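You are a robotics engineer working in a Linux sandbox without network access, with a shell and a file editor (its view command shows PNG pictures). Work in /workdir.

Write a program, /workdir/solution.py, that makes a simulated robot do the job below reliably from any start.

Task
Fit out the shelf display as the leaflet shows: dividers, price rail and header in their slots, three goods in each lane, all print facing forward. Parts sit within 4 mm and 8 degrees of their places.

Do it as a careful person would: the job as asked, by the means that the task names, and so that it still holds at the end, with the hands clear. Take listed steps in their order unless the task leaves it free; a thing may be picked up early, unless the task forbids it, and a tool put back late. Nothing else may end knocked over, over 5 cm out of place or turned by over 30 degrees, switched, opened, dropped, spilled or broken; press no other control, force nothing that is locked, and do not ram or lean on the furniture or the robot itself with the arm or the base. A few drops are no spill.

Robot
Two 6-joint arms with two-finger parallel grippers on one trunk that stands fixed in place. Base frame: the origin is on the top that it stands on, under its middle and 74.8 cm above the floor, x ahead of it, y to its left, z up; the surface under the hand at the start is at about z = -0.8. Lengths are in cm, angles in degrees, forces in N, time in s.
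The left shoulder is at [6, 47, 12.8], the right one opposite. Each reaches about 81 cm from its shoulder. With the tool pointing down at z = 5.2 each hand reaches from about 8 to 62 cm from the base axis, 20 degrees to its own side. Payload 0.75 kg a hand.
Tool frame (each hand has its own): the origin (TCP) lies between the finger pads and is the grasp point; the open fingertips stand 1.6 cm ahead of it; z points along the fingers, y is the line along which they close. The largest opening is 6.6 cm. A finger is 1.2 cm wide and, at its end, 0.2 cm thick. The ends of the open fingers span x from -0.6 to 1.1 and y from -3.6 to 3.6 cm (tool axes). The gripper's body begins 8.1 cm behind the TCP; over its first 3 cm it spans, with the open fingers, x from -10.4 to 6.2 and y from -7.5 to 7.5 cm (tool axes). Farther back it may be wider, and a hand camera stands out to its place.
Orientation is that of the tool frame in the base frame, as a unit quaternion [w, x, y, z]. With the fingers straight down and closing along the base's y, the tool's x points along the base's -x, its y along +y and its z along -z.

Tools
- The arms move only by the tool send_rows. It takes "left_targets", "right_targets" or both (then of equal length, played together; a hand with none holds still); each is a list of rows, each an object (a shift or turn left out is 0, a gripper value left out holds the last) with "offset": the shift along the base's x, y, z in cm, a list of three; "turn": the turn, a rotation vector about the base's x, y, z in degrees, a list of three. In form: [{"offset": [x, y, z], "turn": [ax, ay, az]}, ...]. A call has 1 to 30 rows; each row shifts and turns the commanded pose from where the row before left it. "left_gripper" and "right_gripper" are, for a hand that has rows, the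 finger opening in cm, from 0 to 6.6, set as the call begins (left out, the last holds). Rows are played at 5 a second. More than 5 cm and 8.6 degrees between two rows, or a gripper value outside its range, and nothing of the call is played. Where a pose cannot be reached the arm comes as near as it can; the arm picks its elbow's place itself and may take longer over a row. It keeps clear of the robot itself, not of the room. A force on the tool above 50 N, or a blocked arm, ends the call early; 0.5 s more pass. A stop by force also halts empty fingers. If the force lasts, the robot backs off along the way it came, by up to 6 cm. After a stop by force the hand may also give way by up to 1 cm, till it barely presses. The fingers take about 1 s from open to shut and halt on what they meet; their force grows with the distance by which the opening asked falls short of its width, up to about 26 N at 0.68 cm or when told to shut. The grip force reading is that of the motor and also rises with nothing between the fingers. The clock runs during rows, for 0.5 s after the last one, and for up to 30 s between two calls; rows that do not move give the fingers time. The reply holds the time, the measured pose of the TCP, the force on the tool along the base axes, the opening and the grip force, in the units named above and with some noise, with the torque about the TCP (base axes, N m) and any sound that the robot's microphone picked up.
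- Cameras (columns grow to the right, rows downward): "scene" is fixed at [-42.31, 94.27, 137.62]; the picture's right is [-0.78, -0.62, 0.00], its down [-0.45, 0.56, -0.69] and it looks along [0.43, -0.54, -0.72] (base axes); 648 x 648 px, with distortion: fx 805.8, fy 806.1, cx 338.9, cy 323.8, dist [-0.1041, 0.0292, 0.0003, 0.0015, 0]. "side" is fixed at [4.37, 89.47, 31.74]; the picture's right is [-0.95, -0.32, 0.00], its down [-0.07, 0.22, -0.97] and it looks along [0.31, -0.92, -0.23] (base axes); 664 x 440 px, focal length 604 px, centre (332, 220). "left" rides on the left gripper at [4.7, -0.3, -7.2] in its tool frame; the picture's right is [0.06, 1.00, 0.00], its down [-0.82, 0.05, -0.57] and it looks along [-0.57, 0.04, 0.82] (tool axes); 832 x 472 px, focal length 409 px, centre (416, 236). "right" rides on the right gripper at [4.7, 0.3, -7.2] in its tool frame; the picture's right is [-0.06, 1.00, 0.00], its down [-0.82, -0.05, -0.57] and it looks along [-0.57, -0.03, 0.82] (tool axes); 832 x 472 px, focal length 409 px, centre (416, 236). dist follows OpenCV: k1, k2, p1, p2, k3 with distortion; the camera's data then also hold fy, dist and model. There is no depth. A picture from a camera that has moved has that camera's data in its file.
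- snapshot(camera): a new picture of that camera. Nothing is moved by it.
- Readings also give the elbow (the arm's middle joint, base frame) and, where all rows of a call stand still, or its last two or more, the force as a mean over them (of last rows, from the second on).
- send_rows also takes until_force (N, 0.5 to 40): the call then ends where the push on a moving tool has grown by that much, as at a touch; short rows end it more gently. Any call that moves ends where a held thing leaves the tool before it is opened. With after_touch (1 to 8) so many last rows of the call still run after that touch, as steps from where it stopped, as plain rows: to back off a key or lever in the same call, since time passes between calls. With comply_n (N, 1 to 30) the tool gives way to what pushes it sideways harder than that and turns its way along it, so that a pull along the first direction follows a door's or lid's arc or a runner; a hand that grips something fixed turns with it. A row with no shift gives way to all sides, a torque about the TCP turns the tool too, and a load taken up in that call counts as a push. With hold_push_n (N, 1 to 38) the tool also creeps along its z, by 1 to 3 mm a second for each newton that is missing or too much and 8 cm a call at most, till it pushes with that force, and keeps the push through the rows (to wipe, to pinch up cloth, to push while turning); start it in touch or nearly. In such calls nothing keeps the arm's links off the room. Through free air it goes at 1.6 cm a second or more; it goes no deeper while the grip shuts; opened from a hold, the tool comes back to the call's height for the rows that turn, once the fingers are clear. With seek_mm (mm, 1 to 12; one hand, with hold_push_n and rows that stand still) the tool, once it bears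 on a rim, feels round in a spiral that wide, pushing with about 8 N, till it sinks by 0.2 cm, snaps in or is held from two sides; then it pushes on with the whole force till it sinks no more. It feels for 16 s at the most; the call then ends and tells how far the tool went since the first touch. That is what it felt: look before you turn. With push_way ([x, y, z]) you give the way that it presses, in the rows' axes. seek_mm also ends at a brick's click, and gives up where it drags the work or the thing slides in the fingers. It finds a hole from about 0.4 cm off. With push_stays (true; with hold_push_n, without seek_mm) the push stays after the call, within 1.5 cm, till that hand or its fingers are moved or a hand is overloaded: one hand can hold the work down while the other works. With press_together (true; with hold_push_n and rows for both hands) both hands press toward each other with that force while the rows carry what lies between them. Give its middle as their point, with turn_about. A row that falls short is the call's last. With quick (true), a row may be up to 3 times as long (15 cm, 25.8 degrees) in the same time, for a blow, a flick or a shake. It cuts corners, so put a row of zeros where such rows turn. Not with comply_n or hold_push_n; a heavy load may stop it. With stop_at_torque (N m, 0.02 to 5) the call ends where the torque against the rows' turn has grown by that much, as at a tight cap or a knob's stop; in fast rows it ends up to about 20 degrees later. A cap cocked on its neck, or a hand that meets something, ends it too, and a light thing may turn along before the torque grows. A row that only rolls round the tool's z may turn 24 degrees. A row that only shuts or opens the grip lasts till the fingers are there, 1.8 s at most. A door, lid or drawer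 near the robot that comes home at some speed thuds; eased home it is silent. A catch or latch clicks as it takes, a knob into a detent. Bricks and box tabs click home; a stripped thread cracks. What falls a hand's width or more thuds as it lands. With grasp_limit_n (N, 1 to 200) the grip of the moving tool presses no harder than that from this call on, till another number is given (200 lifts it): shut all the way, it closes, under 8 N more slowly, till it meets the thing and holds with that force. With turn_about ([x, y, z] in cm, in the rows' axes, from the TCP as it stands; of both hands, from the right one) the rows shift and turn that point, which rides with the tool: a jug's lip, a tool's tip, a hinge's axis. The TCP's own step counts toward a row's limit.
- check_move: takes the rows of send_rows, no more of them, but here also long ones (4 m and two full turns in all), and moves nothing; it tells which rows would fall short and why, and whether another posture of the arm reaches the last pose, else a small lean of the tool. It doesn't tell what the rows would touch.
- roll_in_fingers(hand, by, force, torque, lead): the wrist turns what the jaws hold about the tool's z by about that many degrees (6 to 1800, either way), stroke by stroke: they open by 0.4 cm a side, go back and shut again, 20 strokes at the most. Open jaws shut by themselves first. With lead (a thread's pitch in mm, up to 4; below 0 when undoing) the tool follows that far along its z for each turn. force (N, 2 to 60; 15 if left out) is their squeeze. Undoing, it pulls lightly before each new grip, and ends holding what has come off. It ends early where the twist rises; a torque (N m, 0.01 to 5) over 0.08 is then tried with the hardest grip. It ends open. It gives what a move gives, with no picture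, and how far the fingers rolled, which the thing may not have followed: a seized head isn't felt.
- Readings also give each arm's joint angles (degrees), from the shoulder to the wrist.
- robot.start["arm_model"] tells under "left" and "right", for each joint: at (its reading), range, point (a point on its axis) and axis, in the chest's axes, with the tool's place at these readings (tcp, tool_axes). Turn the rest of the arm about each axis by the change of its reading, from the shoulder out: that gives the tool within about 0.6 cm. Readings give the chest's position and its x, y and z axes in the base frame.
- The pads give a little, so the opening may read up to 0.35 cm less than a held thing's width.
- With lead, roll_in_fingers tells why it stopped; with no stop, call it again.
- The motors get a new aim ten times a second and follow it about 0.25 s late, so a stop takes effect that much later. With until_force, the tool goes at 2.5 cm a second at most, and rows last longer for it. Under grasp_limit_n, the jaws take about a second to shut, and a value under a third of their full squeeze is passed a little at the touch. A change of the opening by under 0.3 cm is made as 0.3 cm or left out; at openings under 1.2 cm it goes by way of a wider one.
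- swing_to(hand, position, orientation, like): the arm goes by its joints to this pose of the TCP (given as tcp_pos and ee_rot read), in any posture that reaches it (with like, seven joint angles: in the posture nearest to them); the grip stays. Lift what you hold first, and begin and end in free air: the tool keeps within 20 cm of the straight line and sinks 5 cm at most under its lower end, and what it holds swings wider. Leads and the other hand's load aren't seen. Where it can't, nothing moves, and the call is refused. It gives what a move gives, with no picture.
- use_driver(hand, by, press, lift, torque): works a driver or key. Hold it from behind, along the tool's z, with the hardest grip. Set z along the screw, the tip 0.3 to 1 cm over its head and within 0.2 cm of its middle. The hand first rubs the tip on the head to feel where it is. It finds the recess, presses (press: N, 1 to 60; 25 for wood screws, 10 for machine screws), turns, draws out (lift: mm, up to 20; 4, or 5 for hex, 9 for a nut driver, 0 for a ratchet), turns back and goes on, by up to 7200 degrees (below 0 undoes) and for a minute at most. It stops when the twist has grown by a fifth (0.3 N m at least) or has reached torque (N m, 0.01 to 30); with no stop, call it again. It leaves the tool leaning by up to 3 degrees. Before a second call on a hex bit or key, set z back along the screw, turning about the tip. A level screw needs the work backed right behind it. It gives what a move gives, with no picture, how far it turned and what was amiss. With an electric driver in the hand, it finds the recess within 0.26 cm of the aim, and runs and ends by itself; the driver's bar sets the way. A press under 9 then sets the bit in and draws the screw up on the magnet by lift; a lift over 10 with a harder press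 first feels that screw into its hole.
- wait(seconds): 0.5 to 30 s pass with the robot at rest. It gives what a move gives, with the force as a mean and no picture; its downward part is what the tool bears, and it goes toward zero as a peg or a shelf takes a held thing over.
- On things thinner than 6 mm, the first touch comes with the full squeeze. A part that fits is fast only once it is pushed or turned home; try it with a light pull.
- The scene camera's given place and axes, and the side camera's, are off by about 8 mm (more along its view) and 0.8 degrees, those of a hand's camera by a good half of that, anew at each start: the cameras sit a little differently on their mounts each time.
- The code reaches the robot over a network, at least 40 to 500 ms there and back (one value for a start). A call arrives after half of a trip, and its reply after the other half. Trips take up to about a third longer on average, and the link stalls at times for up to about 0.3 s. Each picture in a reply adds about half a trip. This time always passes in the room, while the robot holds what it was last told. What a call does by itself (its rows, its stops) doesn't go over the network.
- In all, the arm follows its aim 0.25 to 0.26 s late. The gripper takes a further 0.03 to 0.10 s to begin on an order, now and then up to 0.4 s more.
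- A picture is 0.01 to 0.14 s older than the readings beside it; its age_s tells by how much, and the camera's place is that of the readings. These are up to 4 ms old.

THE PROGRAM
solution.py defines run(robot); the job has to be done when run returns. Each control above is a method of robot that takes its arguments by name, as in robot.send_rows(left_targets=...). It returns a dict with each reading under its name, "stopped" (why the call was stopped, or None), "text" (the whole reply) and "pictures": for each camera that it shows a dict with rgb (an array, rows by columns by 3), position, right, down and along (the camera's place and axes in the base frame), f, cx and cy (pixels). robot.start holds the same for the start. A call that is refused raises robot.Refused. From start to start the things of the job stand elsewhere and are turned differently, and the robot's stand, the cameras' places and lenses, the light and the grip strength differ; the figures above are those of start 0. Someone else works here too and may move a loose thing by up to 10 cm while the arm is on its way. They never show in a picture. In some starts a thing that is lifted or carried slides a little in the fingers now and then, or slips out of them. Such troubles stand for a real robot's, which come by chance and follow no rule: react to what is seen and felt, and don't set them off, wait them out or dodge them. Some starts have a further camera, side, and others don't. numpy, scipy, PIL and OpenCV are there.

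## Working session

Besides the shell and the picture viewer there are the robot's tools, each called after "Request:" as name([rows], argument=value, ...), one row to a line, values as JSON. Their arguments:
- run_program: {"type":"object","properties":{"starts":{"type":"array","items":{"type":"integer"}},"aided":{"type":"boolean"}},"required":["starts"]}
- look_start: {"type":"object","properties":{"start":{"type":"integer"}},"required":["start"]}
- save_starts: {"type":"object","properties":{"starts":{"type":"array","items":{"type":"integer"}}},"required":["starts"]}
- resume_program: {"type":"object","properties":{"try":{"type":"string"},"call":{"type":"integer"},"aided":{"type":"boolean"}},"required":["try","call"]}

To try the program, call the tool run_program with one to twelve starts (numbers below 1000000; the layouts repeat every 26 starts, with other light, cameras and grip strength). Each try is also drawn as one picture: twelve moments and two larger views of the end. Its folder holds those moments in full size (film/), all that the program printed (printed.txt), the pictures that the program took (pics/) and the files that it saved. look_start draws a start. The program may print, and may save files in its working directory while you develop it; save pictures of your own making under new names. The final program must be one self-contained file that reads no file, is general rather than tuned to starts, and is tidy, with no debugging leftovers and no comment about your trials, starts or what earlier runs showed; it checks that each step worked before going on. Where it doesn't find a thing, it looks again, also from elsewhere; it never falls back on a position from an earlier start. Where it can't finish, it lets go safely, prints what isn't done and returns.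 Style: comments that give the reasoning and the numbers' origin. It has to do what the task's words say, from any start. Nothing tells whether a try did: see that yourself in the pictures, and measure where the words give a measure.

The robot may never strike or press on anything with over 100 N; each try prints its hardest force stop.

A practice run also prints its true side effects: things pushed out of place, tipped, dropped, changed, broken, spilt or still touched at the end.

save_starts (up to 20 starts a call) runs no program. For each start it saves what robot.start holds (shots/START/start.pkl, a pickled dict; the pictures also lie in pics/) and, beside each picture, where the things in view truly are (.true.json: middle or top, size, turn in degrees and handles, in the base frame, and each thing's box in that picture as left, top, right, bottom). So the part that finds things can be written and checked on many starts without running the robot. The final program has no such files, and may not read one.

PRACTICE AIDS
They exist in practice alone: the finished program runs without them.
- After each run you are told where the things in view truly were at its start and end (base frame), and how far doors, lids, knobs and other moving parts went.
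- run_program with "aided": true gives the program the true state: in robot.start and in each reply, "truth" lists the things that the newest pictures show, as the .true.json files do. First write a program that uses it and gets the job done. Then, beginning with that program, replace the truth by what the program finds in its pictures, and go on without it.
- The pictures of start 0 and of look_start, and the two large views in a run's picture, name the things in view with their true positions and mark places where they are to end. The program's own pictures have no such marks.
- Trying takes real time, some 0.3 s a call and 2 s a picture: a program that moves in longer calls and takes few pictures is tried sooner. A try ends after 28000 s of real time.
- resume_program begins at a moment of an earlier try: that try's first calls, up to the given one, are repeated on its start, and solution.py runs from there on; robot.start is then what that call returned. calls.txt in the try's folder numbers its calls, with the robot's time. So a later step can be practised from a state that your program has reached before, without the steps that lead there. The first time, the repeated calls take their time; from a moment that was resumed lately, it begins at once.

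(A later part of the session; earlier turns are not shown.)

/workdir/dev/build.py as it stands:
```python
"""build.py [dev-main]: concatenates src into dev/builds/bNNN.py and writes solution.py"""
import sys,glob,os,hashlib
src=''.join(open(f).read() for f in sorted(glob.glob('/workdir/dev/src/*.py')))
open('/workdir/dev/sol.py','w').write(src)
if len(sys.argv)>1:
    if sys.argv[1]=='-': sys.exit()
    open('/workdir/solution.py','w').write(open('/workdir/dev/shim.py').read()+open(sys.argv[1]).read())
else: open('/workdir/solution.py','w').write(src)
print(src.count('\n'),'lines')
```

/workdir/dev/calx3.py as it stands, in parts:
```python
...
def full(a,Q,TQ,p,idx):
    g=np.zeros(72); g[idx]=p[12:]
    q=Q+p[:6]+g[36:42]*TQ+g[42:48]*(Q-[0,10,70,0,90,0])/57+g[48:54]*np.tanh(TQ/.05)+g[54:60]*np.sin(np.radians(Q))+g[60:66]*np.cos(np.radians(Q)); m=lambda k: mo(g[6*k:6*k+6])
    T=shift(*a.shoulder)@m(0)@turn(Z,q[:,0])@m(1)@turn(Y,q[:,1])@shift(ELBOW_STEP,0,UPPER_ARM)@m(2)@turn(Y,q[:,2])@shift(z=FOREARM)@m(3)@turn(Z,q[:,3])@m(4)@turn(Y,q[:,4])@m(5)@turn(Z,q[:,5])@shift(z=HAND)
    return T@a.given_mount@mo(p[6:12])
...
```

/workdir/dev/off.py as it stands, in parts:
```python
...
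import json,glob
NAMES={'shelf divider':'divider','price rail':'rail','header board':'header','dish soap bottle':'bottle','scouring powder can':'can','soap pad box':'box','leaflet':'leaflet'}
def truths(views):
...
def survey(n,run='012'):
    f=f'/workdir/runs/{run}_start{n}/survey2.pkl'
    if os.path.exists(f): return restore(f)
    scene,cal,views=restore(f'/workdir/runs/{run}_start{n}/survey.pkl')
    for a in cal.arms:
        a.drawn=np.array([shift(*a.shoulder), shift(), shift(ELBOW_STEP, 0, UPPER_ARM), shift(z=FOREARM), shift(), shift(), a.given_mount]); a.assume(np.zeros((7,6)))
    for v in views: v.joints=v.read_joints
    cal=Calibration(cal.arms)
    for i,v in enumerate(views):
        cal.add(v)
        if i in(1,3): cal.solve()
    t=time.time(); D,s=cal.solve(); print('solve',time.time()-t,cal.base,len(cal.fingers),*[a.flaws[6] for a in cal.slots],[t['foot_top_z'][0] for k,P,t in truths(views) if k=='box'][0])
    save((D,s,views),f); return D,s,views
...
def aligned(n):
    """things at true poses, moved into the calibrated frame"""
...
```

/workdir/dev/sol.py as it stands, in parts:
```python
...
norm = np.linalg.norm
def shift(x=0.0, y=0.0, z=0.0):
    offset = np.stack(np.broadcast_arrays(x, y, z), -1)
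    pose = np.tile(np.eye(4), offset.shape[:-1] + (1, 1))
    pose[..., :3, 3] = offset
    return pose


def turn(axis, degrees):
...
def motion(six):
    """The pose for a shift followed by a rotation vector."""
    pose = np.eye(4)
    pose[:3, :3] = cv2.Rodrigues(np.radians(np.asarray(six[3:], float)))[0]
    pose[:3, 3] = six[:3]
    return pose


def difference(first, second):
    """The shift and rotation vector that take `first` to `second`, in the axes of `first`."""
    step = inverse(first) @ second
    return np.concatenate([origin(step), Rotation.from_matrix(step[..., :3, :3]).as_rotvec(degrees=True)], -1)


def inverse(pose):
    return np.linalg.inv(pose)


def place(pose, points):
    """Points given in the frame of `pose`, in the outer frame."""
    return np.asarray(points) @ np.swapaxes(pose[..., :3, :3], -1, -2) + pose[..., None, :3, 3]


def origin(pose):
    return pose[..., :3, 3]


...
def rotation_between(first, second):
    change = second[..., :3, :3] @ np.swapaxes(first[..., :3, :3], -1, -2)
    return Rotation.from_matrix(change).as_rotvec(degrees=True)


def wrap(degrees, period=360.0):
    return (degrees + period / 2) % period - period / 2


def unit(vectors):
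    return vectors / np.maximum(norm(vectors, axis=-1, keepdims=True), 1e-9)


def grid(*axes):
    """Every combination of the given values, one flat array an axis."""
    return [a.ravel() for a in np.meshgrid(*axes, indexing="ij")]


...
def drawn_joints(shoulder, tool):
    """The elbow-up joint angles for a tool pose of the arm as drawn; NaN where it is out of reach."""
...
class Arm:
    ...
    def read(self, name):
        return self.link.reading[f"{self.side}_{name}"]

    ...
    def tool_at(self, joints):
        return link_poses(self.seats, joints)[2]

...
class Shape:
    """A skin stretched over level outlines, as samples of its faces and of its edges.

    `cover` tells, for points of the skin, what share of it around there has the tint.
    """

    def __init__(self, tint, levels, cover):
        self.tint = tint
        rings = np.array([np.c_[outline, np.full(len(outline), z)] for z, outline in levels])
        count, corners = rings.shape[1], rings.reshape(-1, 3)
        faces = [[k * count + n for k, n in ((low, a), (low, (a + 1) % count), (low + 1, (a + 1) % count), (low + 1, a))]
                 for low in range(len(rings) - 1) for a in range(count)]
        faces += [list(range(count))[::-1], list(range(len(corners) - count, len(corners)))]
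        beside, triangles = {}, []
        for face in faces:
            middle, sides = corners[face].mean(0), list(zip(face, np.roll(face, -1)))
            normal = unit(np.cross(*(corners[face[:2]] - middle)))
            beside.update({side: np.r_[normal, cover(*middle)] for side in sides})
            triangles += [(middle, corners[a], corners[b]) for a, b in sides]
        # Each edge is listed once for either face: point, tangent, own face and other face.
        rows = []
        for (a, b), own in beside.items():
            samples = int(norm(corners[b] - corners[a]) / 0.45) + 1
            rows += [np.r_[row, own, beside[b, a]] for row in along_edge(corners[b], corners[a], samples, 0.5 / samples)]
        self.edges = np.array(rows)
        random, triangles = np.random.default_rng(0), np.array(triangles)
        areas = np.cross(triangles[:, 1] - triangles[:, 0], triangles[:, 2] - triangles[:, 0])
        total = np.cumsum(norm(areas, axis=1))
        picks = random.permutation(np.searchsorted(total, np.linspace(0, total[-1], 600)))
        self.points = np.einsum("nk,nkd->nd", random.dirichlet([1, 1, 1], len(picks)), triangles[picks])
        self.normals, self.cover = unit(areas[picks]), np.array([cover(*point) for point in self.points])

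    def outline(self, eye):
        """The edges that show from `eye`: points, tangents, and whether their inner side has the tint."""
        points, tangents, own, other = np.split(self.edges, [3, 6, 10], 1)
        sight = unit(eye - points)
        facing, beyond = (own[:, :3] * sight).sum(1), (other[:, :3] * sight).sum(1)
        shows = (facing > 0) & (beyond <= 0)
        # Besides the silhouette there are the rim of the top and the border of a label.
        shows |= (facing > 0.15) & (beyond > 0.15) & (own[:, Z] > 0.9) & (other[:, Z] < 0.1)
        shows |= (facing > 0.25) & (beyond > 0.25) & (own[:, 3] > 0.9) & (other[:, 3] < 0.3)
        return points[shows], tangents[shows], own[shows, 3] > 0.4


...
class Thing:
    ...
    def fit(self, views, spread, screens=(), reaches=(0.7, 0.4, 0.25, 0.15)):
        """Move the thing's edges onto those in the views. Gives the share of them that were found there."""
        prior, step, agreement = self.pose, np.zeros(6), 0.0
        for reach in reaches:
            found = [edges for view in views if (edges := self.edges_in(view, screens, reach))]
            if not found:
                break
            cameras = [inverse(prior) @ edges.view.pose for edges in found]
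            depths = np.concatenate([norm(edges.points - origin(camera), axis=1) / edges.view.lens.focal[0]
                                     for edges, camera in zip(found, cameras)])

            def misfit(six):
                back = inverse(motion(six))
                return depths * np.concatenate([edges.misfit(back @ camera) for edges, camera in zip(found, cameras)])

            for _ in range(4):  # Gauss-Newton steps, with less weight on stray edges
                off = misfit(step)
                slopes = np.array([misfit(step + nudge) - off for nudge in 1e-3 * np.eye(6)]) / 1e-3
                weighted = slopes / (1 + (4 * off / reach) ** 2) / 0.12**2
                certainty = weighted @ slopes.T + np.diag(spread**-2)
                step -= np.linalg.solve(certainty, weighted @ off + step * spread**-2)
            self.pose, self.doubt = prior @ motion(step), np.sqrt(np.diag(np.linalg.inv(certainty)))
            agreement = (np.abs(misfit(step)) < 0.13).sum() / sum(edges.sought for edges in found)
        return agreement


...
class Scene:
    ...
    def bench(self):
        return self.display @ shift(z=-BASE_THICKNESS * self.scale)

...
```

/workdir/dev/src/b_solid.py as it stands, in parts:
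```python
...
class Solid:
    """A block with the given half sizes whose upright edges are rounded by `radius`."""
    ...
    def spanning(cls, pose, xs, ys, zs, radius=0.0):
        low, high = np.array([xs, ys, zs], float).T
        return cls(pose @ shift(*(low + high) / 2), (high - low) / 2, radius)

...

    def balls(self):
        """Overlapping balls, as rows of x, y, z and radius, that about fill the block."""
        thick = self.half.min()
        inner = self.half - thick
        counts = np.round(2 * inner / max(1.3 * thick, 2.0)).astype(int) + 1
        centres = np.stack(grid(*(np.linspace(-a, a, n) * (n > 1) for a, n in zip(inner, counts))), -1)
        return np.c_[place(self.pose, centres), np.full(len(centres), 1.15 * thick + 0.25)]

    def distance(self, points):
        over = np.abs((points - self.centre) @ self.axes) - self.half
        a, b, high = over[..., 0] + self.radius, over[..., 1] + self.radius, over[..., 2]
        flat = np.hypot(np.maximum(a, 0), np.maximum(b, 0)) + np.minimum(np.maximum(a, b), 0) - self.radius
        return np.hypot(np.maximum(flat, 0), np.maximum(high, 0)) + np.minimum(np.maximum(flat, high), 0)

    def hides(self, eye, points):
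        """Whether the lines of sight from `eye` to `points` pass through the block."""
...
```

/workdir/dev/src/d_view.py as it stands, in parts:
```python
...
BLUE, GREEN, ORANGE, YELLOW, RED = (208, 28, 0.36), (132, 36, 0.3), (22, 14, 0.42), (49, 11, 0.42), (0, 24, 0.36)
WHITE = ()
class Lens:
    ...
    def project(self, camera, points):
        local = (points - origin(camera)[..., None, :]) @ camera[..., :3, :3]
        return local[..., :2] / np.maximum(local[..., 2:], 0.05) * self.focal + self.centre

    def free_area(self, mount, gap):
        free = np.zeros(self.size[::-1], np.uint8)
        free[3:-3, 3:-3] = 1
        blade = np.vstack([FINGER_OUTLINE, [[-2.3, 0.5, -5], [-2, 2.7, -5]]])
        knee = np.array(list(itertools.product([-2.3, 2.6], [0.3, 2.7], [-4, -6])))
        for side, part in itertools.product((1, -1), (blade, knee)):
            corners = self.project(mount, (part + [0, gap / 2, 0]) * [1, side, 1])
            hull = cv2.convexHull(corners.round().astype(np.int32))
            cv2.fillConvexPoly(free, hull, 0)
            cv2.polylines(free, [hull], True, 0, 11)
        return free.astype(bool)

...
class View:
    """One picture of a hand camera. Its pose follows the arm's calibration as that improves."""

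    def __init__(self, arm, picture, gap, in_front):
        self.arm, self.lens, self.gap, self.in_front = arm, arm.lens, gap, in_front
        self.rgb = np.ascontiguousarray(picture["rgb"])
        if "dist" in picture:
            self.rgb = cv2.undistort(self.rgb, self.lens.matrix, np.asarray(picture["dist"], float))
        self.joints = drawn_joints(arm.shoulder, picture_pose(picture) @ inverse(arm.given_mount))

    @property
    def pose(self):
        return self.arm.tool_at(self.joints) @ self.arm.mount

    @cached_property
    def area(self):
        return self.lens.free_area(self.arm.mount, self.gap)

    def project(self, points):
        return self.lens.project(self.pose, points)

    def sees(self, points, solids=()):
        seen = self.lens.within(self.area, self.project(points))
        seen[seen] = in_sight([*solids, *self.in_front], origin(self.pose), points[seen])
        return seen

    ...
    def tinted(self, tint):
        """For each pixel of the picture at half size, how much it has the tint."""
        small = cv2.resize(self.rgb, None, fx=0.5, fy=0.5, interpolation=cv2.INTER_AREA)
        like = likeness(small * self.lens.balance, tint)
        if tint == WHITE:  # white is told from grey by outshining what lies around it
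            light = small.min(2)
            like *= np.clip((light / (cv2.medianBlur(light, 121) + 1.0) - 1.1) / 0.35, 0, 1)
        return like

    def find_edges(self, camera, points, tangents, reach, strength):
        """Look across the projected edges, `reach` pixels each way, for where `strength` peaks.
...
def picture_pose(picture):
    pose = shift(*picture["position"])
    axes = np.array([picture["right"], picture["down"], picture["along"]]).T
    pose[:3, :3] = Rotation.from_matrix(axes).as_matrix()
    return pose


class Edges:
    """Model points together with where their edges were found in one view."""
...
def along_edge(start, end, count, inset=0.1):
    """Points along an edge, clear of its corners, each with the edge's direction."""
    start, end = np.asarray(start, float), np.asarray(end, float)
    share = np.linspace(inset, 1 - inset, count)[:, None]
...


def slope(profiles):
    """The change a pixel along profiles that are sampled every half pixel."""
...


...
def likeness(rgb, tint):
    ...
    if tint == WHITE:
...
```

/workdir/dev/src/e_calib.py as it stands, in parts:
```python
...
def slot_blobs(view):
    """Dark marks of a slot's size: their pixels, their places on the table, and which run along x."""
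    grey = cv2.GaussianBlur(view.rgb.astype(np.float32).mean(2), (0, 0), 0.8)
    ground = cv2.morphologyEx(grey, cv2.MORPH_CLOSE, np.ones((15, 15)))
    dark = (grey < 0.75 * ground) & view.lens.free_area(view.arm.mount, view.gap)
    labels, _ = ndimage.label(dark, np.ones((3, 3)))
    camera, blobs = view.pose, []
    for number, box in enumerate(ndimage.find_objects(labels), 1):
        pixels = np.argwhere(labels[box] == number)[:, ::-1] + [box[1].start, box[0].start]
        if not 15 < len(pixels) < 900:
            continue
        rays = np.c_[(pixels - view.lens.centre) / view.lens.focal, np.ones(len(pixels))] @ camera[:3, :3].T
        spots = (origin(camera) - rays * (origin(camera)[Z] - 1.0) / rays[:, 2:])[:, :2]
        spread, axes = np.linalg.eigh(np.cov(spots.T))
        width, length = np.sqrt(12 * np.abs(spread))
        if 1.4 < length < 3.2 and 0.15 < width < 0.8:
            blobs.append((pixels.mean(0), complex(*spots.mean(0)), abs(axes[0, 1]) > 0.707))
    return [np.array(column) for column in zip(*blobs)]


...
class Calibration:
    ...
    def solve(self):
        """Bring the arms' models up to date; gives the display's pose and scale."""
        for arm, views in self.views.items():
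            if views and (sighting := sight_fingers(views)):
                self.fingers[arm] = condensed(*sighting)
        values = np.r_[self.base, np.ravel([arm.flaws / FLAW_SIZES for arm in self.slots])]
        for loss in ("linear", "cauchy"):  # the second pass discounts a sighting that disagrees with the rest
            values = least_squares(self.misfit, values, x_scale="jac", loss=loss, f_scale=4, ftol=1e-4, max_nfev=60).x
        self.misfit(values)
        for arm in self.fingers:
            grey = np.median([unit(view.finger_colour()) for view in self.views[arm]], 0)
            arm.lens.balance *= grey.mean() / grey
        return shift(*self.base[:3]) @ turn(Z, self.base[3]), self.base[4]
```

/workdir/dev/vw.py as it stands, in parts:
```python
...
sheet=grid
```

View /workdir/view/a.png

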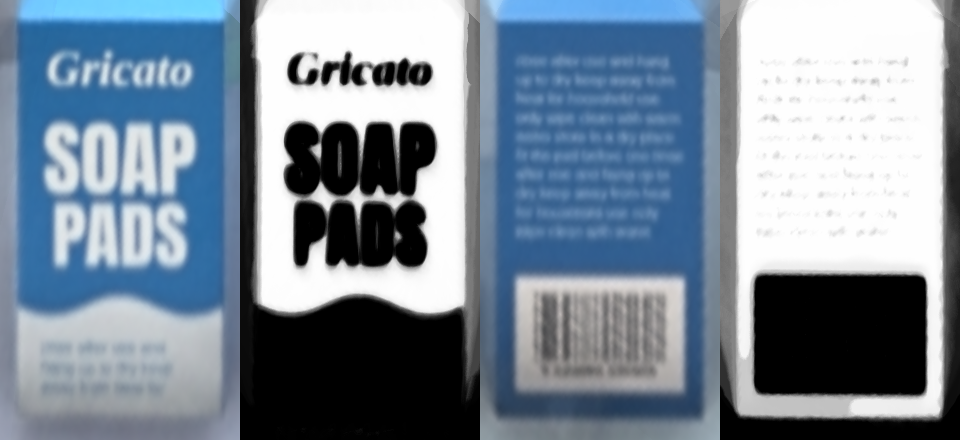

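```bash
cd /workdir/dev; python - <<'E'
import re
p='src/d_view.py'; s=open(p).read()
s=s.replace('''        like = likeness(small * self.lens.balance, tint)
        if tint == WHITE:  # white is told from grey by outshining what lies around it
            light = small.min(2)
            like *= np.clip((light / (cv2.medianBlur(light, 121) + 1.0) - 1.1) / 0.35, 0, 1)
        return like
''','''        like = likeness(small * self.lens.balance, tint)
        if tint == WHITE:  # of a white panel only the lit top stands out, as a narrow bright line
            light = small.min(2)
            like *= np.clip((light / (cv2.morphologyEx(light, cv2.MORPH_OPEN, np.ones((8, 8))) + 1.0) - 1.08) / 0.17, 0, 1)
        return like
''')
s=s.replace('''        self.joints = drawn_joints(arm.shoulder, picture_pose(picture) @ inverse(arm.given_mount))

    @property
    def pose(self):
        return self.arm.tool_at(self.joints) @ self.arm.mount
''','''        self.joints = drawn_joints(arm.shoulder, picture_pose(picture) @ inverse(arm.given_mount))
        self.reckon_pose()

    def reckon_pose(self):
        self.pose = self.arm.tool_at(self.joints) @ self.arm.mount
''').replace('''"""One picture of a hand camera. Its pose follows the arm's calibration as that improves."""''','''"""One picture of a hand camera; `in_front` are the solids of the other arm at that moment."""''')
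open(p,'w').write(s)
p='src/e_calib.py'; s=open(p).read()
s=s.replace('''        self.misfit(values)
        for arm in self.fingers:''','''        self.misfit(values)
        for view in itertools.chain(*self.views.values()):
            view.reckon_pose()
        for arm in self.fingers:''')
open(p,'w').write(s)
p='off.py'; s=open(p).read()
s=s.replace("for v in views: v.joints=v.read_joints","for v in views: v.joints=v.read_joints; v.reckon_pose()")
open(p,'w').write(s)
E
cat > src/f_things.py <<'E'


# ---------------------------------------------------------------------------
# The parts: their shapes, and how their poses are read from pictures. A part's
# frame lies in the middle of its foot, z up, the print facing -x. Sizes are for
# scale 1 and were measured in pictures unrolled onto the parts' faces.
# ---------------------------------------------------------------------------


def oval(half_x, half_y, label, power=2.0):
    """A rounded outline that has corners where a label ends, `label` degrees to either side of the front."""
    angles = np.radians(np.interp(np.arange(36), [0, 24, 36], [label - 180, 180 - label, 180 + label]))
    rays = np.c_[np.cos(angles), np.sin(angles)]
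    return rays / norm(rays / [half_x, half_y], power, axis=1, keepdims=True)


def oblong(half_x, half_y):
    return np.array([(1, -1), (1, 1), (-1, 1), (-1, -1)]) * [half_x, half_y]


class Shape:
    """A skin stretched over level outlines, as samples of its faces and of its edges.

    `cover` tells, for a point of the skin, what share of it around there has the tint.
    """

    def __init__(self, tint, levels, cover):
        self.tint = tint
        rings = np.array([np.c_[outline, np.full(len(outline), z)] for z, outline in levels])
        count, corners = rings.shape[1], rings.reshape(-1, 3)
        faces = [[k * count + n for k, n in ((low, a), (low, (a + 1) % count), (low + 1, (a + 1) % count), (low + 1, a))]
                 for low in range(len(rings) - 1) for a in range(count)]
        faces += [list(range(count))[::-1], list(range(len(corners) - count, len(corners)))]
        beside = {}
        for face in faces:
            middle = corners[face].mean(0)
            normal = unit(np.cross(*(corners[face[:2]] - middle)))
            beside.update({side: (middle, normal) for side in zip(face, np.roll(face, -1))})
        # Each edge is listed once for either face: point, tangent, then normal and cover of its own and the other face.
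        rows = []
        for a, b in beside:
            samples = int(norm(corners[b] - corners[a]) / 0.45) + 1
            for row in along_edge(corners[b], corners[a], samples, 0.5 / samples):
                rows.append(np.concatenate([row, *([*normal, cover(*(0.98 * row[:3] + 0.02 * middle))]
                                                   for middle, normal in (beside[a, b], beside[b, a]))]))
        self.edges = np.array(rows)
        triangles = np.array([(middle, corners[a], corners[b]) for (a, b), (middle, _) in beside.items()])
        if tint == WHITE:
            triangles = triangles[-count:]  # only the top of a white part stands out
        areas = np.cross(triangles[:, 1] - triangles[:, 0], triangles[:, 2] - triangles[:, 0])
        random, total = np.random.default_rng(0), np.cumsum(norm(areas, axis=1))
        picks = random.permutation(np.searchsorted(total, np.linspace(0, total[-1], 800)))
        self.points = np.einsum("nk,nkd->nd", random.dirichlet([1, 1, 1], len(picks)), triangles[picks])
        self.normals, self.cover = unit(areas[picks]), np.array([cover(*point) for point in self.points])

    def outline(self, eye):
        """The edges that show from `eye`: points, tangents, and whether their inner side has the tint."""
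        points, tangents, own, other = np.split(self.edges, [3, 6, 10], 1)
        sight = unit(eye - points)
        facing, beyond = (own[:, :3] * sight).sum(1), (other[:, :3] * sight).sum(1)
        shows = (facing > 0) & (beyond <= 0)
        # Besides the silhouette there are the rim of the top and the border of a label.
        shows |= (facing > 0.15) & (beyond > 0.15) & (own[:, Z] > 0.9) & (other[:, Z] < 0.1)
        shows |= (facing > 0.25) & (beyond > 0.25) & (own[:, 3] > 0.9) & (other[:, 3] < 0.3)
        return points[shows], tangents[shows], own[shows, 3] > 0.4


CAN_LABEL, BOTTLE_LABEL = 62.7, 55.4


def box_cover(x, y, z):
    if x < -2.299:  # the front: a white wave under large white letters
        return 0.0 if z < 2.75 else 0.15 if 3.9 < z < 7.4 and abs(y) < 1.8 else 0.85
    return 0.0 if x > 2.299 and 0.65 < z < 3.65 and abs(y) < 2.15 else 1.0  # the back has a bar code


def can_cover(x, y, z):
    if 2.1 < z < 10.1 and np.degrees(np.arctan2(abs(y), -x)) < CAN_LABEL:
        return 0.5 if z < 4.3 else 0.15
    return float(z < 11.7)


def bottle_cover(x, y, z):
    return 0.1 if 3.1 < z < 7.56 and np.degrees(np.arctan2(abs(y), -x)) < BOTTLE_LABEL else float(z < 11.35)


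class Kind:
    """What is the same for all parts of one sort."""

    def __init__(self, name, shape, blocks):
        self.name, self.shape = name, shape
        self.blocks = np.array(blocks, float)  # each: z range, half sizes in x and y, rounding
        self.bottom, self.height = self.blocks[0, 0], self.blocks[-1, 1]


def panel(name, tint, length, height, tab_length):
    outline = oblong(0.15, length / 2)
    shape = Shape(tint, [(0, outline), (height, outline)], lambda x, y, z: 1.0)
    return Kind(name, shape, [(-tab_length, height, 0.15, length / 2, 0)])


DIVIDER = panel("divider", WHITE, 15.4, 5.0, 1.1)
RAIL = panel("price rail", YELLOW, 20.4, 2.8, 1.1)
HEADER = panel("header", RED, 20.4, 17.0, 3.0)
BOX = Kind("box", Shape(BLUE, [(z, oblong(2.3, 2.6)) for z in (0, 10)], box_cover), [(0, 10, 2.3, 2.6, 0)])
CAN = Kind("can", Shape(ORANGE, [(z, oval(2.34, 2.34, CAN_LABEL)) for z in (0.25, 4.3, 10.1)]
                        + [(z, oval(2.4, 2.4, CAN_LABEL)) for z in (11.7, 11.97)], can_cover), [(0, 12, 2.4, 2.4, 2.4)])
BOTTLE = Kind("bottle", Shape(GREEN, [(z, oval(2.23, 2.43, BOTTLE_LABEL, 3)) for z in (0.15, 3.1, 7.56, 8.6)]
                              + [(z, oval(1.33, 1.33, BOTTLE_LABEL)) for z in (11.35, 13.2)], bottle_cover),
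              [(0, 9.2, 2.25, 2.45, 1.5), (9.2, 10.8, 1.9, 2.0, 1.6), (10.8, 14.2, 1.33, 1.33, 1.33)])
PANELS, GOODS = (DIVIDER, RAIL, HEADER), (BOX, CAN, BOTTLE)

# How far a pose may be from where it is thought to be: shifts in cm, then turns in degrees.
STANDING = np.array([1.5, 1.5, 0.15, 0.05, 0.05, 15])
SLOTTED = np.array([1, 1, 0.2, 0.2, 1, 5])
LOOSE = np.array([1, 1, 1, 8, 8, 8.0])


class Thing:
    def __init__(self, kind, pose, scale):
        self.kind, self.pose, self.scale = kind, pose, scale

    def solids(self, pose=None):
        pose = self.pose if pose is None else pose
        return [Solid.spanning(pose, (-a, a), (-b, b), (low, high), rounding)
                for low, high, a, b, rounding in self.kind.blocks * self.scale]

    def balls(self, pose):
        return np.vstack([solid.balls() for solid in self.solids(pose)])

    def points(self, count=40, pose=None):
        return place(self.pose if pose is None else pose, self.kind.shape.points[:count] * self.scale)

    def matcher(self, views, screens, slack=0.0):
        """A function that tells for poses, from -1 to 1, how well the colours in the views bear them out.

        Without `slack` the poses are to be near the present one. With it they may be anywhere,
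        and count as right if they are within about that many cm.
        """
        shape = self.kind.shape
        cover = shape.cover.clip(0.1, 0.9)
        # Log odds against a background that has the tint in one pixel of ten.
        plain, tinted = np.log([(1 - cover) / 0.9, cover / 0.1]) / np.log(9)
        evidence = []
        for view in views:
            # What is hidden is judged once, on a coarse net of rays.
            rows, columns = np.mgrid[6:view.lens.size[1]:12, 6:view.lens.size[0]:12]
            rays = view.lens.rays(np.c_[columns.ravel(), rows.ravel()])
            ends = place(view.pose, rays * (100 if slack else norm(self.points().mean(0) - origin(view.pose))))
            like = cv2.dilate(view.tinted(shape.tint), np.ones([2 * int(slack * view.lens.focal[0] / 70) + 1] * 2))
            clear = cv2.resize(np.float32(view.sees(ends, screens).reshape(rows.shape)), like.shape[::-1])
            evidence.append((view, like, clear * view.area[::2, ::2]))

        def match(poses, count):
            points, normals = self.points(count, poses), shape.normals[:count] @ np.swapaxes(poses[..., :3, :3], -1, -2)
            total, weight = 0, np.full(points.shape[:-1], 1e-6)
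            for view, like, clear in evidence:
                column, row = np.moveaxis(np.clip(view.project(points) + 0.5, 0, view.lens.size - 1).astype(int) // 2, -1, 0)
                # Seen at a glancing angle, a face mirrors the room and loses its colour.
                shown = clear[row, column] * np.maximum((unit(origin(view.pose) - points) * normals).sum(-1) - 0.15, 0)**2
                total, weight = total + shown * like[row, column], weight + shown
            known = np.minimum(8 * weight, 1)
            return (known * (plain[:count] + (tinted - plain)[:count] * total / weight)).sum(-1) / (known.sum(-1) + 0.1 * count)

        return match

    def edges_in(self, view, screens, reach):
        camera = inverse(self.pose) @ view.pose
        points, tangents, tinted = self.kind.shape.outline(origin(camera) / self.scale)
        seen = view.sees(place(self.pose, points * self.scale), screens)
        points, tangents, tinted = points[seen] * self.scale, tangents[seen], tinted[seen, None]
        if len(points) < 8:
            return None
        tint = self.kind.shape.tint

        def strength(profiles):
            light = profiles.min(-1) + 1
            like = np.where(tinted & (tint != WHITE), likeness(profiles, tint),
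                            likeness(profiles, WHITE) * light / light.max(1, keepdims=True))
            return norm(slope(profiles), axis=-1) / 2.5 * np.roll(like, 3, 1) * (1 - 0.6 * np.roll(like, -3, 1))

        pixels = reach * view.lens.focal[0] / norm(points - origin(camera), axis=1).mean()
        return Edges(view, points, *view.find_edges(camera, points, tangents, max(round(pixels), 2), strength))

    def fit(self, views, spread, screens, reaches=(0.7, 0.4, 0.25, 0.15)):
        """Move the thing's edges onto those in the views. Gives the share of them that were found there."""
        prior, step, agreement = self.pose, np.zeros(6), 0.0
        for reach in reaches:
            found = [edges for view in views if (edges := self.edges_in(view, screens, reach))]
            if not found:
                break
            cameras = [inverse(prior) @ edges.view.pose for edges in found]
            depths = np.concatenate([norm(edges.points - origin(camera), axis=1) / edges.view.lens.focal[0]
                                     for edges, camera in zip(found, cameras)])

            def misfit(six):
                back = inverse(motion(six))
                return depths * np.concatenate([edges.misfit(back @ camera) for edges, camera in zip(found, cameras)])

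            off = misfit(step)
            slopes = np.array([misfit(step + nudge) - off for nudge in 1e-3 * np.eye(6)]) / 1e-3
            for _ in range(4):  # Gauss-Newton steps, with less weight on stray edges
                weighted = slopes / (1 + (4 * off / reach) ** 2) / 0.12**2
                step -= np.linalg.solve(weighted @ slopes.T + np.diag(spread**-2), weighted @ off + step * spread**-2)
                off = misfit(step)
            self.pose = prior @ motion(step)
            agreement = (np.abs(off) < 0.13).sum() / sum(edges.sought for edges in found)
        return agreement

    def locate(self, views, spread, screens, spins=(0,)):
        """Find the pose from a rough one, by colours and then by edges, trying it spun by each of the angles.

        Gives how well it fits, from 0 to 1, and by how much that beats the best pose that faces another way.
        """
        views = sorted(views, key=lambda view: -view.sees(self.points(), screens).mean()
                       / norm(origin(view.pose) - origin(self.pose)))[:6]
        screens = [solid for solid in screens
                   if any(solid.grown(2).hides(origin(view.pose), self.points()).any() for view in views)]
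        match = self.matcher(views, screens)
        rough, trials = climb(match, self.pose, 0.6 * spread), []
        for spin in spins:
            self.pose = rough @ turn(Z, spin)
            agreement = self.fit(views, spread, screens)
            trials.append(((agreement + 2 * match(self.pose, 800)) / 3, self.pose))
        merit, self.pose = max(trials, key=lambda trial: trial[0])
        return merit, merit - max([0] + [other for other, pose in trials if norm(rotation_between(pose, self.pose)) > 20])


def climb(match, pose, spread):
    """A pose near the given one that matches well, by ever narrower random trials."""
    mean, random = np.zeros(6), np.random.default_rng(0)
    for _ in range(5):
        steps = np.vstack([mean, mean + spread * random.normal(size=(120, 6))])
        trials = shift(*steps[:, :3].T)
        trials[:, :3, :3] = Rotation.from_rotvec(steps[:, 3:], degrees=True).as_matrix()
        best = steps[np.argsort(-match(pose @ trials, 150), kind="stable")[:12]]
        mean, spread = best[0], 0.7 * best.std(0) + 0.25 * spread
    return pose @ motion(mean)
E
python - <<'E'
p='src/b_solid.py'; s=open(p).read()
s=s.replace('''    def balls(self):''','''    def grown(self, margin):
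        return Solid(self.pose, self.half + margin, self.radius)

    def balls(self):''')
open(p,'w').write(s)
p='src/d_view.py'; s=open(p).read()
s=s.replace('''    def free_area(self''','''    def rays(self, pixels):
        return unit(np.c_[(pixels - self.centre) / self.focal, np.ones(len(pixels))])

    def free_area(self''')
open(p,'w').write(s)
p='src/e_calib.py'; s=open(p).read()
s=s.replace("rays = np.c_[(pixels - view.lens.centre) / view.lens.focal, np.ones(len(pixels))] @ camera","rays = view.lens.rays(pixels) @ camera")
open(p,'w').write(s)
E
python build.py -; rm ../runs/012*/survey2.pkl
cat > t8.py <<'E'
from off import *
import sys
for n in map(int,sys.argv[1:]):
    D,s,views,true,G=aligned(n); bench=D@shift(z=-1.6*s); things=[]; t0=time.process_time()
    for K in (HEADER,RAIL,DIVIDER,BOX,BOTTLE,CAN):
        if K in GOODS:
            x,y=grid(np.arange(-38,35,1.5),np.arange(-57,18,1.5)); poses=bench@shift(x,y); slack=.5; sp=STANDING; spins=range(0,360,30); V=views
        else:
            V=[v for v in views if v.tag in('rack','header')]; slack=.3; sp=SLOTTED; spins=(0,)
            if K is DIVIDER: x,y,a=grid(np.arange(-14,5,1.5),np.arange(15,45,.4),np.arange(-6,7,3)); poses=D@shift(x,y)@turn(Z,90+a)
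            else: x,y,a=grid(np.arange(0,20,.4),np.arange(20,40,1.5),np.arange(-6,7,3)); poses=D@shift(x,y,1.9*s*(K is HEADER))@turn(Z,a)
        scr=[x for u in things for x in u.solids()]
        sc=Thing(K,np.eye(4),s).matcher(V,scr,slack)(poses,30); o=f'{n} {K.name}: '
        for it in range(6):
            b=sc.argmax()
            if sc[b]<.1: break
            u=Thing(K,poses[b],s); scr=[x for w in things for x in w.solids()]
            m,mar=u.locate(V,sp,scr,spins); w=min((t for t in true if t.kind is K),key=lambda t:norm(origin(t.pose)-origin(u.pose))); d=difference(w.pose,u.pose)
            o+=f'[{sc[b]:.2f} m{m:.2f}+{mar:.2f} {d[0]*10:.0f},{d[1]*10:.0f},{d[2]*10:.0f} {wrap(d[5],180 if K is DIVIDER else 360):.1f}] '
            if m>.35: things.append(u)
            sc[np.min([x.distance(origin(poses)) for x in u.solids()+u.solids(poses[b])],0)<2.2]=-1
        print(o,round(time.process_time()-t0))
E
export OPENBLAS_NUM_THREADS=1; python t8.py 0 9 17 >o1 & python t8.py 7 21 18 >o2; wait; cat o1 o2 | grep -v solve
```

```text
0 header: [0.87 m0.76+0.76 1,1,-1 0.6] [0.59 m0.77+0.77 1,1,-1 0.4] [0.37 m0.75+0.75 1,1,-1 0.6] [0.36 m0.74+0.74 1,1,-1 0.7]  0
0 price rail: [0.79 m0.75+0.75 1,2,-1 0.5]  1
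0 divider: [0.86 m0.84+0.84 0,-0,-0 0.6] [0.86 m0.83+0.83 1,-1,-0 0.5] [0.85 m0.85+0.85 0,-0,-0 0.5] [0.85 m0.89+0.89 1,-0,-0 0.5]  1
0 box: [0.50 m0.67+0.11 1,1,-0 -0.7] [0.49 m0.71+0.08 -0,-0,-1 1.0] [0.45 m0.36+0.01 13,7,-2 -126.2] [0.13 m-0.10+-0.10 -28,1,-1 -80.4]  3
0 bottle: [0.69 m0.71+0.12 -1,1,1 0.6] [0.55 m0.60+0.08 -0,-0,2 -1.0] [0.36 m0.63+0.10 1,0,1 0.2]  4
0 can: [0.53 m0.61+0.02 0,1,0 -0.7] [0.41 m0.32+0.04 -0,-0,0 -0.3] [0.36 m0.40+0.06 0,-0,0 -1.3]  6
9 header: [0.87 m0.74+0.74 1,0,-0 0.6] [0.78 m0.72+0.72 2,0,0 0.8] [0.64 m-0.08+-0.08 43,-57,-3 1.0] [0.63 m0.61+0.61 2,0,-1 0.9] [0.40 m-0.35+-0.35 68,13,-6 6.6] [0.12 m0.23+0.23 -19,-14,2 4.4]  0
9 price rail: [0.85 m0.81+0.81 2,1,-0 0.2]  1
9 divider: [0.85 m0.85+0.85 1,-0,-1 0.2] [0.85 m0.88+0.88 1,-0,-1 0.2] [0.85 m0.83+0.83 0,-0,-1 0.2] [0.84 m0.80+0.80 3,0,-0 0.2]  1
9 box: [0.64 m0.45+0.03 -0,-11,-1 0.0] [0.56 m0.62+0.15 1,1,-1 -2.7] [0.52 m0.71+0.14 -0,0,-0 0.1]  2
9 bottle: [0.63 m0.53+0.11 -0,1,2 -1.2] [0.54 m0.60+0.12 -1,-0,1 -0.8] [0.51 m0.67+0.17 -0,-1,1 0.1]  4
9 can: [0.53 m0.54+0.06 -0,-0,-0 0.5] [0.42 m0.41+0.03 -1,0,1 1.0] [0.39 m0.44+0.04 0,-0,0 0.9] [0.25 m0.02+0.02 -23,25,1 -11.6]  6
17 header: [0.87 m0.75+0.75 1,0,-1 0.1] [0.70 m0.75+0.75 1,0,-0 0.1] [0.70 m0.74+0.74 1,0,-1 0.1] [0.54 m0.64+0.64 5,-0,-1 -0.0] [0.47 m0.38+0.38 -22,-16,-1 -0.9] [0.42 m-0.39+-0.39 53,7,1 -1.4]  1
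17 price rail: [0.86 m0.85+0.85 1,1,-1 -0.1] [0.17 m0.81+0.81 1,1,-0 -0.0]  1
17 divider: [0.87 m0.88+0.88 0,1,-1 0.0] [0.85 m0.89+0.89 -0,-0,-1 0.0] [0.84 m0.89+0.89 0,-0,-1 0.0] [0.81 m0.88+0.88 0,0,-0 0.0] [0.20 m-0.05+-0.05 -87,-60,-3 1.2]  1
17 box: [0.64 m0.73+0.05 0,-0,-0 0.0] [0.58 m0.77+0.02 -1,1,-0 179.6] [0.34 m0.58+0.08 1,0,-0 0.3] [0.28 m0.61+0.03 -1,1,-1 179.4]  3
17 bottle: [0.70 m0.72+0.11 -0,0,2 2.7] [0.68 m0.74+0.13 -0,0,1 0.7] [0.54 m0.58+0.13 0,-0,2 -0.1]  5
17 can: [0.58 m0.58+0.05 -0,-0,0 0.3] [0.54 m0.63+0.07 -1,-0,0 -0.5] [0.51 m0.54+0.06 -1,-0,1 0.5] [0.18 m0.53+0.03 -0,0,-0 1.3] [0.11 m0.49+0.04 1,-1,0 -1.3]  7
7 header: [0.82 m0.40+0.40 -12,-3,-9 -1.0] [0.69 m0.46+0.46 12,1,0 0.0] [0.55 m0.38+0.38 9,1,-6 0.8] [0.51 m0.29+0.29 -32,-3,2 -13.1] [0.35 m0.04+0.04 -64,12,-8 -0.1] [0.28 m-0.33+-0.33 82,18,4 11.6]  1
7 price rail: [0.85 m0.69+0.69 2,-8,1 0.0] [0.14 m-0.41+-0.41 47,27,2 4.6]  1
7 divider: [0.86 m0.86+0.86 1,-1,-2 0.1] [0.86 m0.87+0.87 1,-1,-1 0.1] [0.85 m0.82+0.82 -0,-1,-2 0.1] [0.85 m0.83+0.83 2,-1,-1 0.0]  1
7 box: [0.66 m0.64+0.05 -1,0,-1 -0.2] [0.48 m0.58+0.08 1,-1,-1 0.4] [0.41 m0.70+0.09 -1,-1,-1 0.6] [0.19 m-0.16+-0.16 -20,68,1 -139.6]  3
7 bottle: [0.60 m0.65+0.16 1,-0,2 -0.7] [0.44 m0.62+0.09 1,-1,1 -1.1] [0.39 m0.64+0.12 1,1,1 -0.6]  5
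7 can: [0.51 m0.61+0.03 -1,1,-0 -0.6] [0.47 m0.53+0.00 -0,0,-0 -1.3] [0.45 m0.58+0.05 -1,0,1 -0.0]  6
21 header: [0.84 m0.46+0.46 -9,-2,4 -4.9] [0.73 m0.55+0.55 -13,3,-16 0.0] [0.71 m0.63+0.63 -2,-1,-0 0.4] [0.50 m0.31+0.31 -40,9,4 -3.6] [0.44 m0.59+0.59 -2,-1,0 0.3] [0.20 m-0.07+-0.07 -81,-77,3 4.3]  1
21 price rail: [0.85 m0.75+0.75 1,-2,2 0.3]  1
21 divider: [0.89 m0.79+0.79 -0,-0,1 0.4] [0.89 m0.88+0.88 0,-0,1 0.4] [0.88 m0.86+0.86 -1,0,1 0.3] [0.83 m0.85+0.85 -0,-1,1 0.4]  1
21 box: [0.66 m0.66+0.14 0,1,-0 1.0] [0.48 m0.68+0.03 1,-1,-0 -0.3] [0.38 m0.73+0.05 -0,1,-1 -0.0] [0.10 m0.01+0.01 -0,-27,-1 -0.9]  3
21 bottle: [0.60 m0.68+0.10 0,-0,2 1.8] [0.48 m0.46+0.06 0,-0,2 1.5] [0.44 m0.56+0.09 -2,-0,1 -0.7]  4
21 can: [0.58 m0.50+0.06 -0,1,0 -0.0] [0.52 m0.50+0.07 -0,-0,0 0.2] [0.47 m0.62+0.01 1,1,0 -0.5]  6
18 header: [0.82 m0.73+0.73 0,1,0 0.1] [0.67 m0.69+0.69 0,2,0 0.1] [0.62 m0.27+0.27 3,18,-1 1.9] [0.49 m-0.43+-0.43 71,53,0 0.1] [0.38 m0.55+0.55 -0,1,-6 -0.1]  0
18 price rail: [0.85 m0.83+0.83 1,1,-0 0.2]  1
18 divider: [0.86 m0.88+0.88 2,1,-0 0.2] [0.86 m0.86+0.86 1,1,-0 0.2] [0.86 m0.89+0.89 1,0,-0 0.2] [0.80 m0.88+0.88 2,1,0 0.2]  1
18 box: [0.62 m0.70+0.12 -0,-0,-0 -0.3] [0.60 m0.65+0.04 1,-1,-1 -0.2] [0.37 m0.53+0.05 0,1,-1 0.2] [0.25 m-0.25+-0.25 -47,26,2 -139.6] [0.16 m0.26+0.02 -0,25,-1 -178.5]  3
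18 bottle: [0.55 m0.39+0.06 1,0,2 -0.7] [0.51 m0.63+0.10 0,-0,1 0.2] [0.49 m0.69+0.15 1,1,2 0.5] [0.21 m0.14+0.04 5,6,1 69.8]  5
18 can: [0.59 m0.66+0.02 0,1,1 -0.7] [0.57 m0.53+0.07 -1,0,0 0.6] [0.56 m0.48+0.06 -0,1,0 -0.3] [0.17 m0.72+0.00 -1,1,-1 -24.9]  7
```

```bash
cd /workdir/dev; cat > t9.py <<'E'
from off import *
ims=[]
for n,ks in ((17,(0,1,2)),(0,(0,1,2))):
    D,s,views,things,G=aligned(n)
    for t in [t for t in things if t.kind is BOX]:
        scr=[x for u in things if u is not t for x in u.solids()]
        u=Thing(BOX,t.pose@turn(Z,77),s); m=u.locate(views,STANDING,scr,range(0,360,30)); d=difference(t.pose,u.pose); print(n,np.round(m,2),d)
        if abs(d[5])>5 or m[0]<.6:
            for v in sorted(views,key=lambda v:-v.sees(t.points(),scr).mean()/norm(origin(v.pose)-origin(t.pose)))[:6]:
                q=v.project(t.points(200)); lo=np.maximum(q.min(0)-10,0).astype(int)//2*2; hi=(q.max(0)+10).astype(int)//2*2
                a=np.clip(v.rgb*v.lens.balance,0,255)[lo[1]:hi[1],lo[0]:hi[0]]; b=np.dstack([cv2.resize(v.tinted(BLUE),None,fx=2,fy=2)*255]*3)[lo[1]:hi[1],lo[0]:hi[0]]
                im=np.vstack([a,b]); f=min(230/im.shape[1],330/im.shape[0]); ims.append(cv2.resize(im,None,fx=f,fy=f))
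sheet(ims,'a',6)
E
python t9.py
```

```text
17 [0.73 0.05] [ 0.04 -0.04 -0.05 -0.    0.04  0.13]
17 [0.53 0.06] [ 0.1   0.02  0.   -0.05  0.    0.01]
17 [0.78 0.01] [ -0.05   0.05  -0.03  -0.13  -0.08 179.3 ]
0 [0.43 0.02] [ 0.67 -0.23  0.14  0.    0.01 17.87]
0 [0.67 0.11] [ 0.07  0.09 -0.04  0.02  0.   -0.73]
0 [0.71 0.08] [ 0.01 -0.05 -0.05 -0.01 -0.1   0.82]
```

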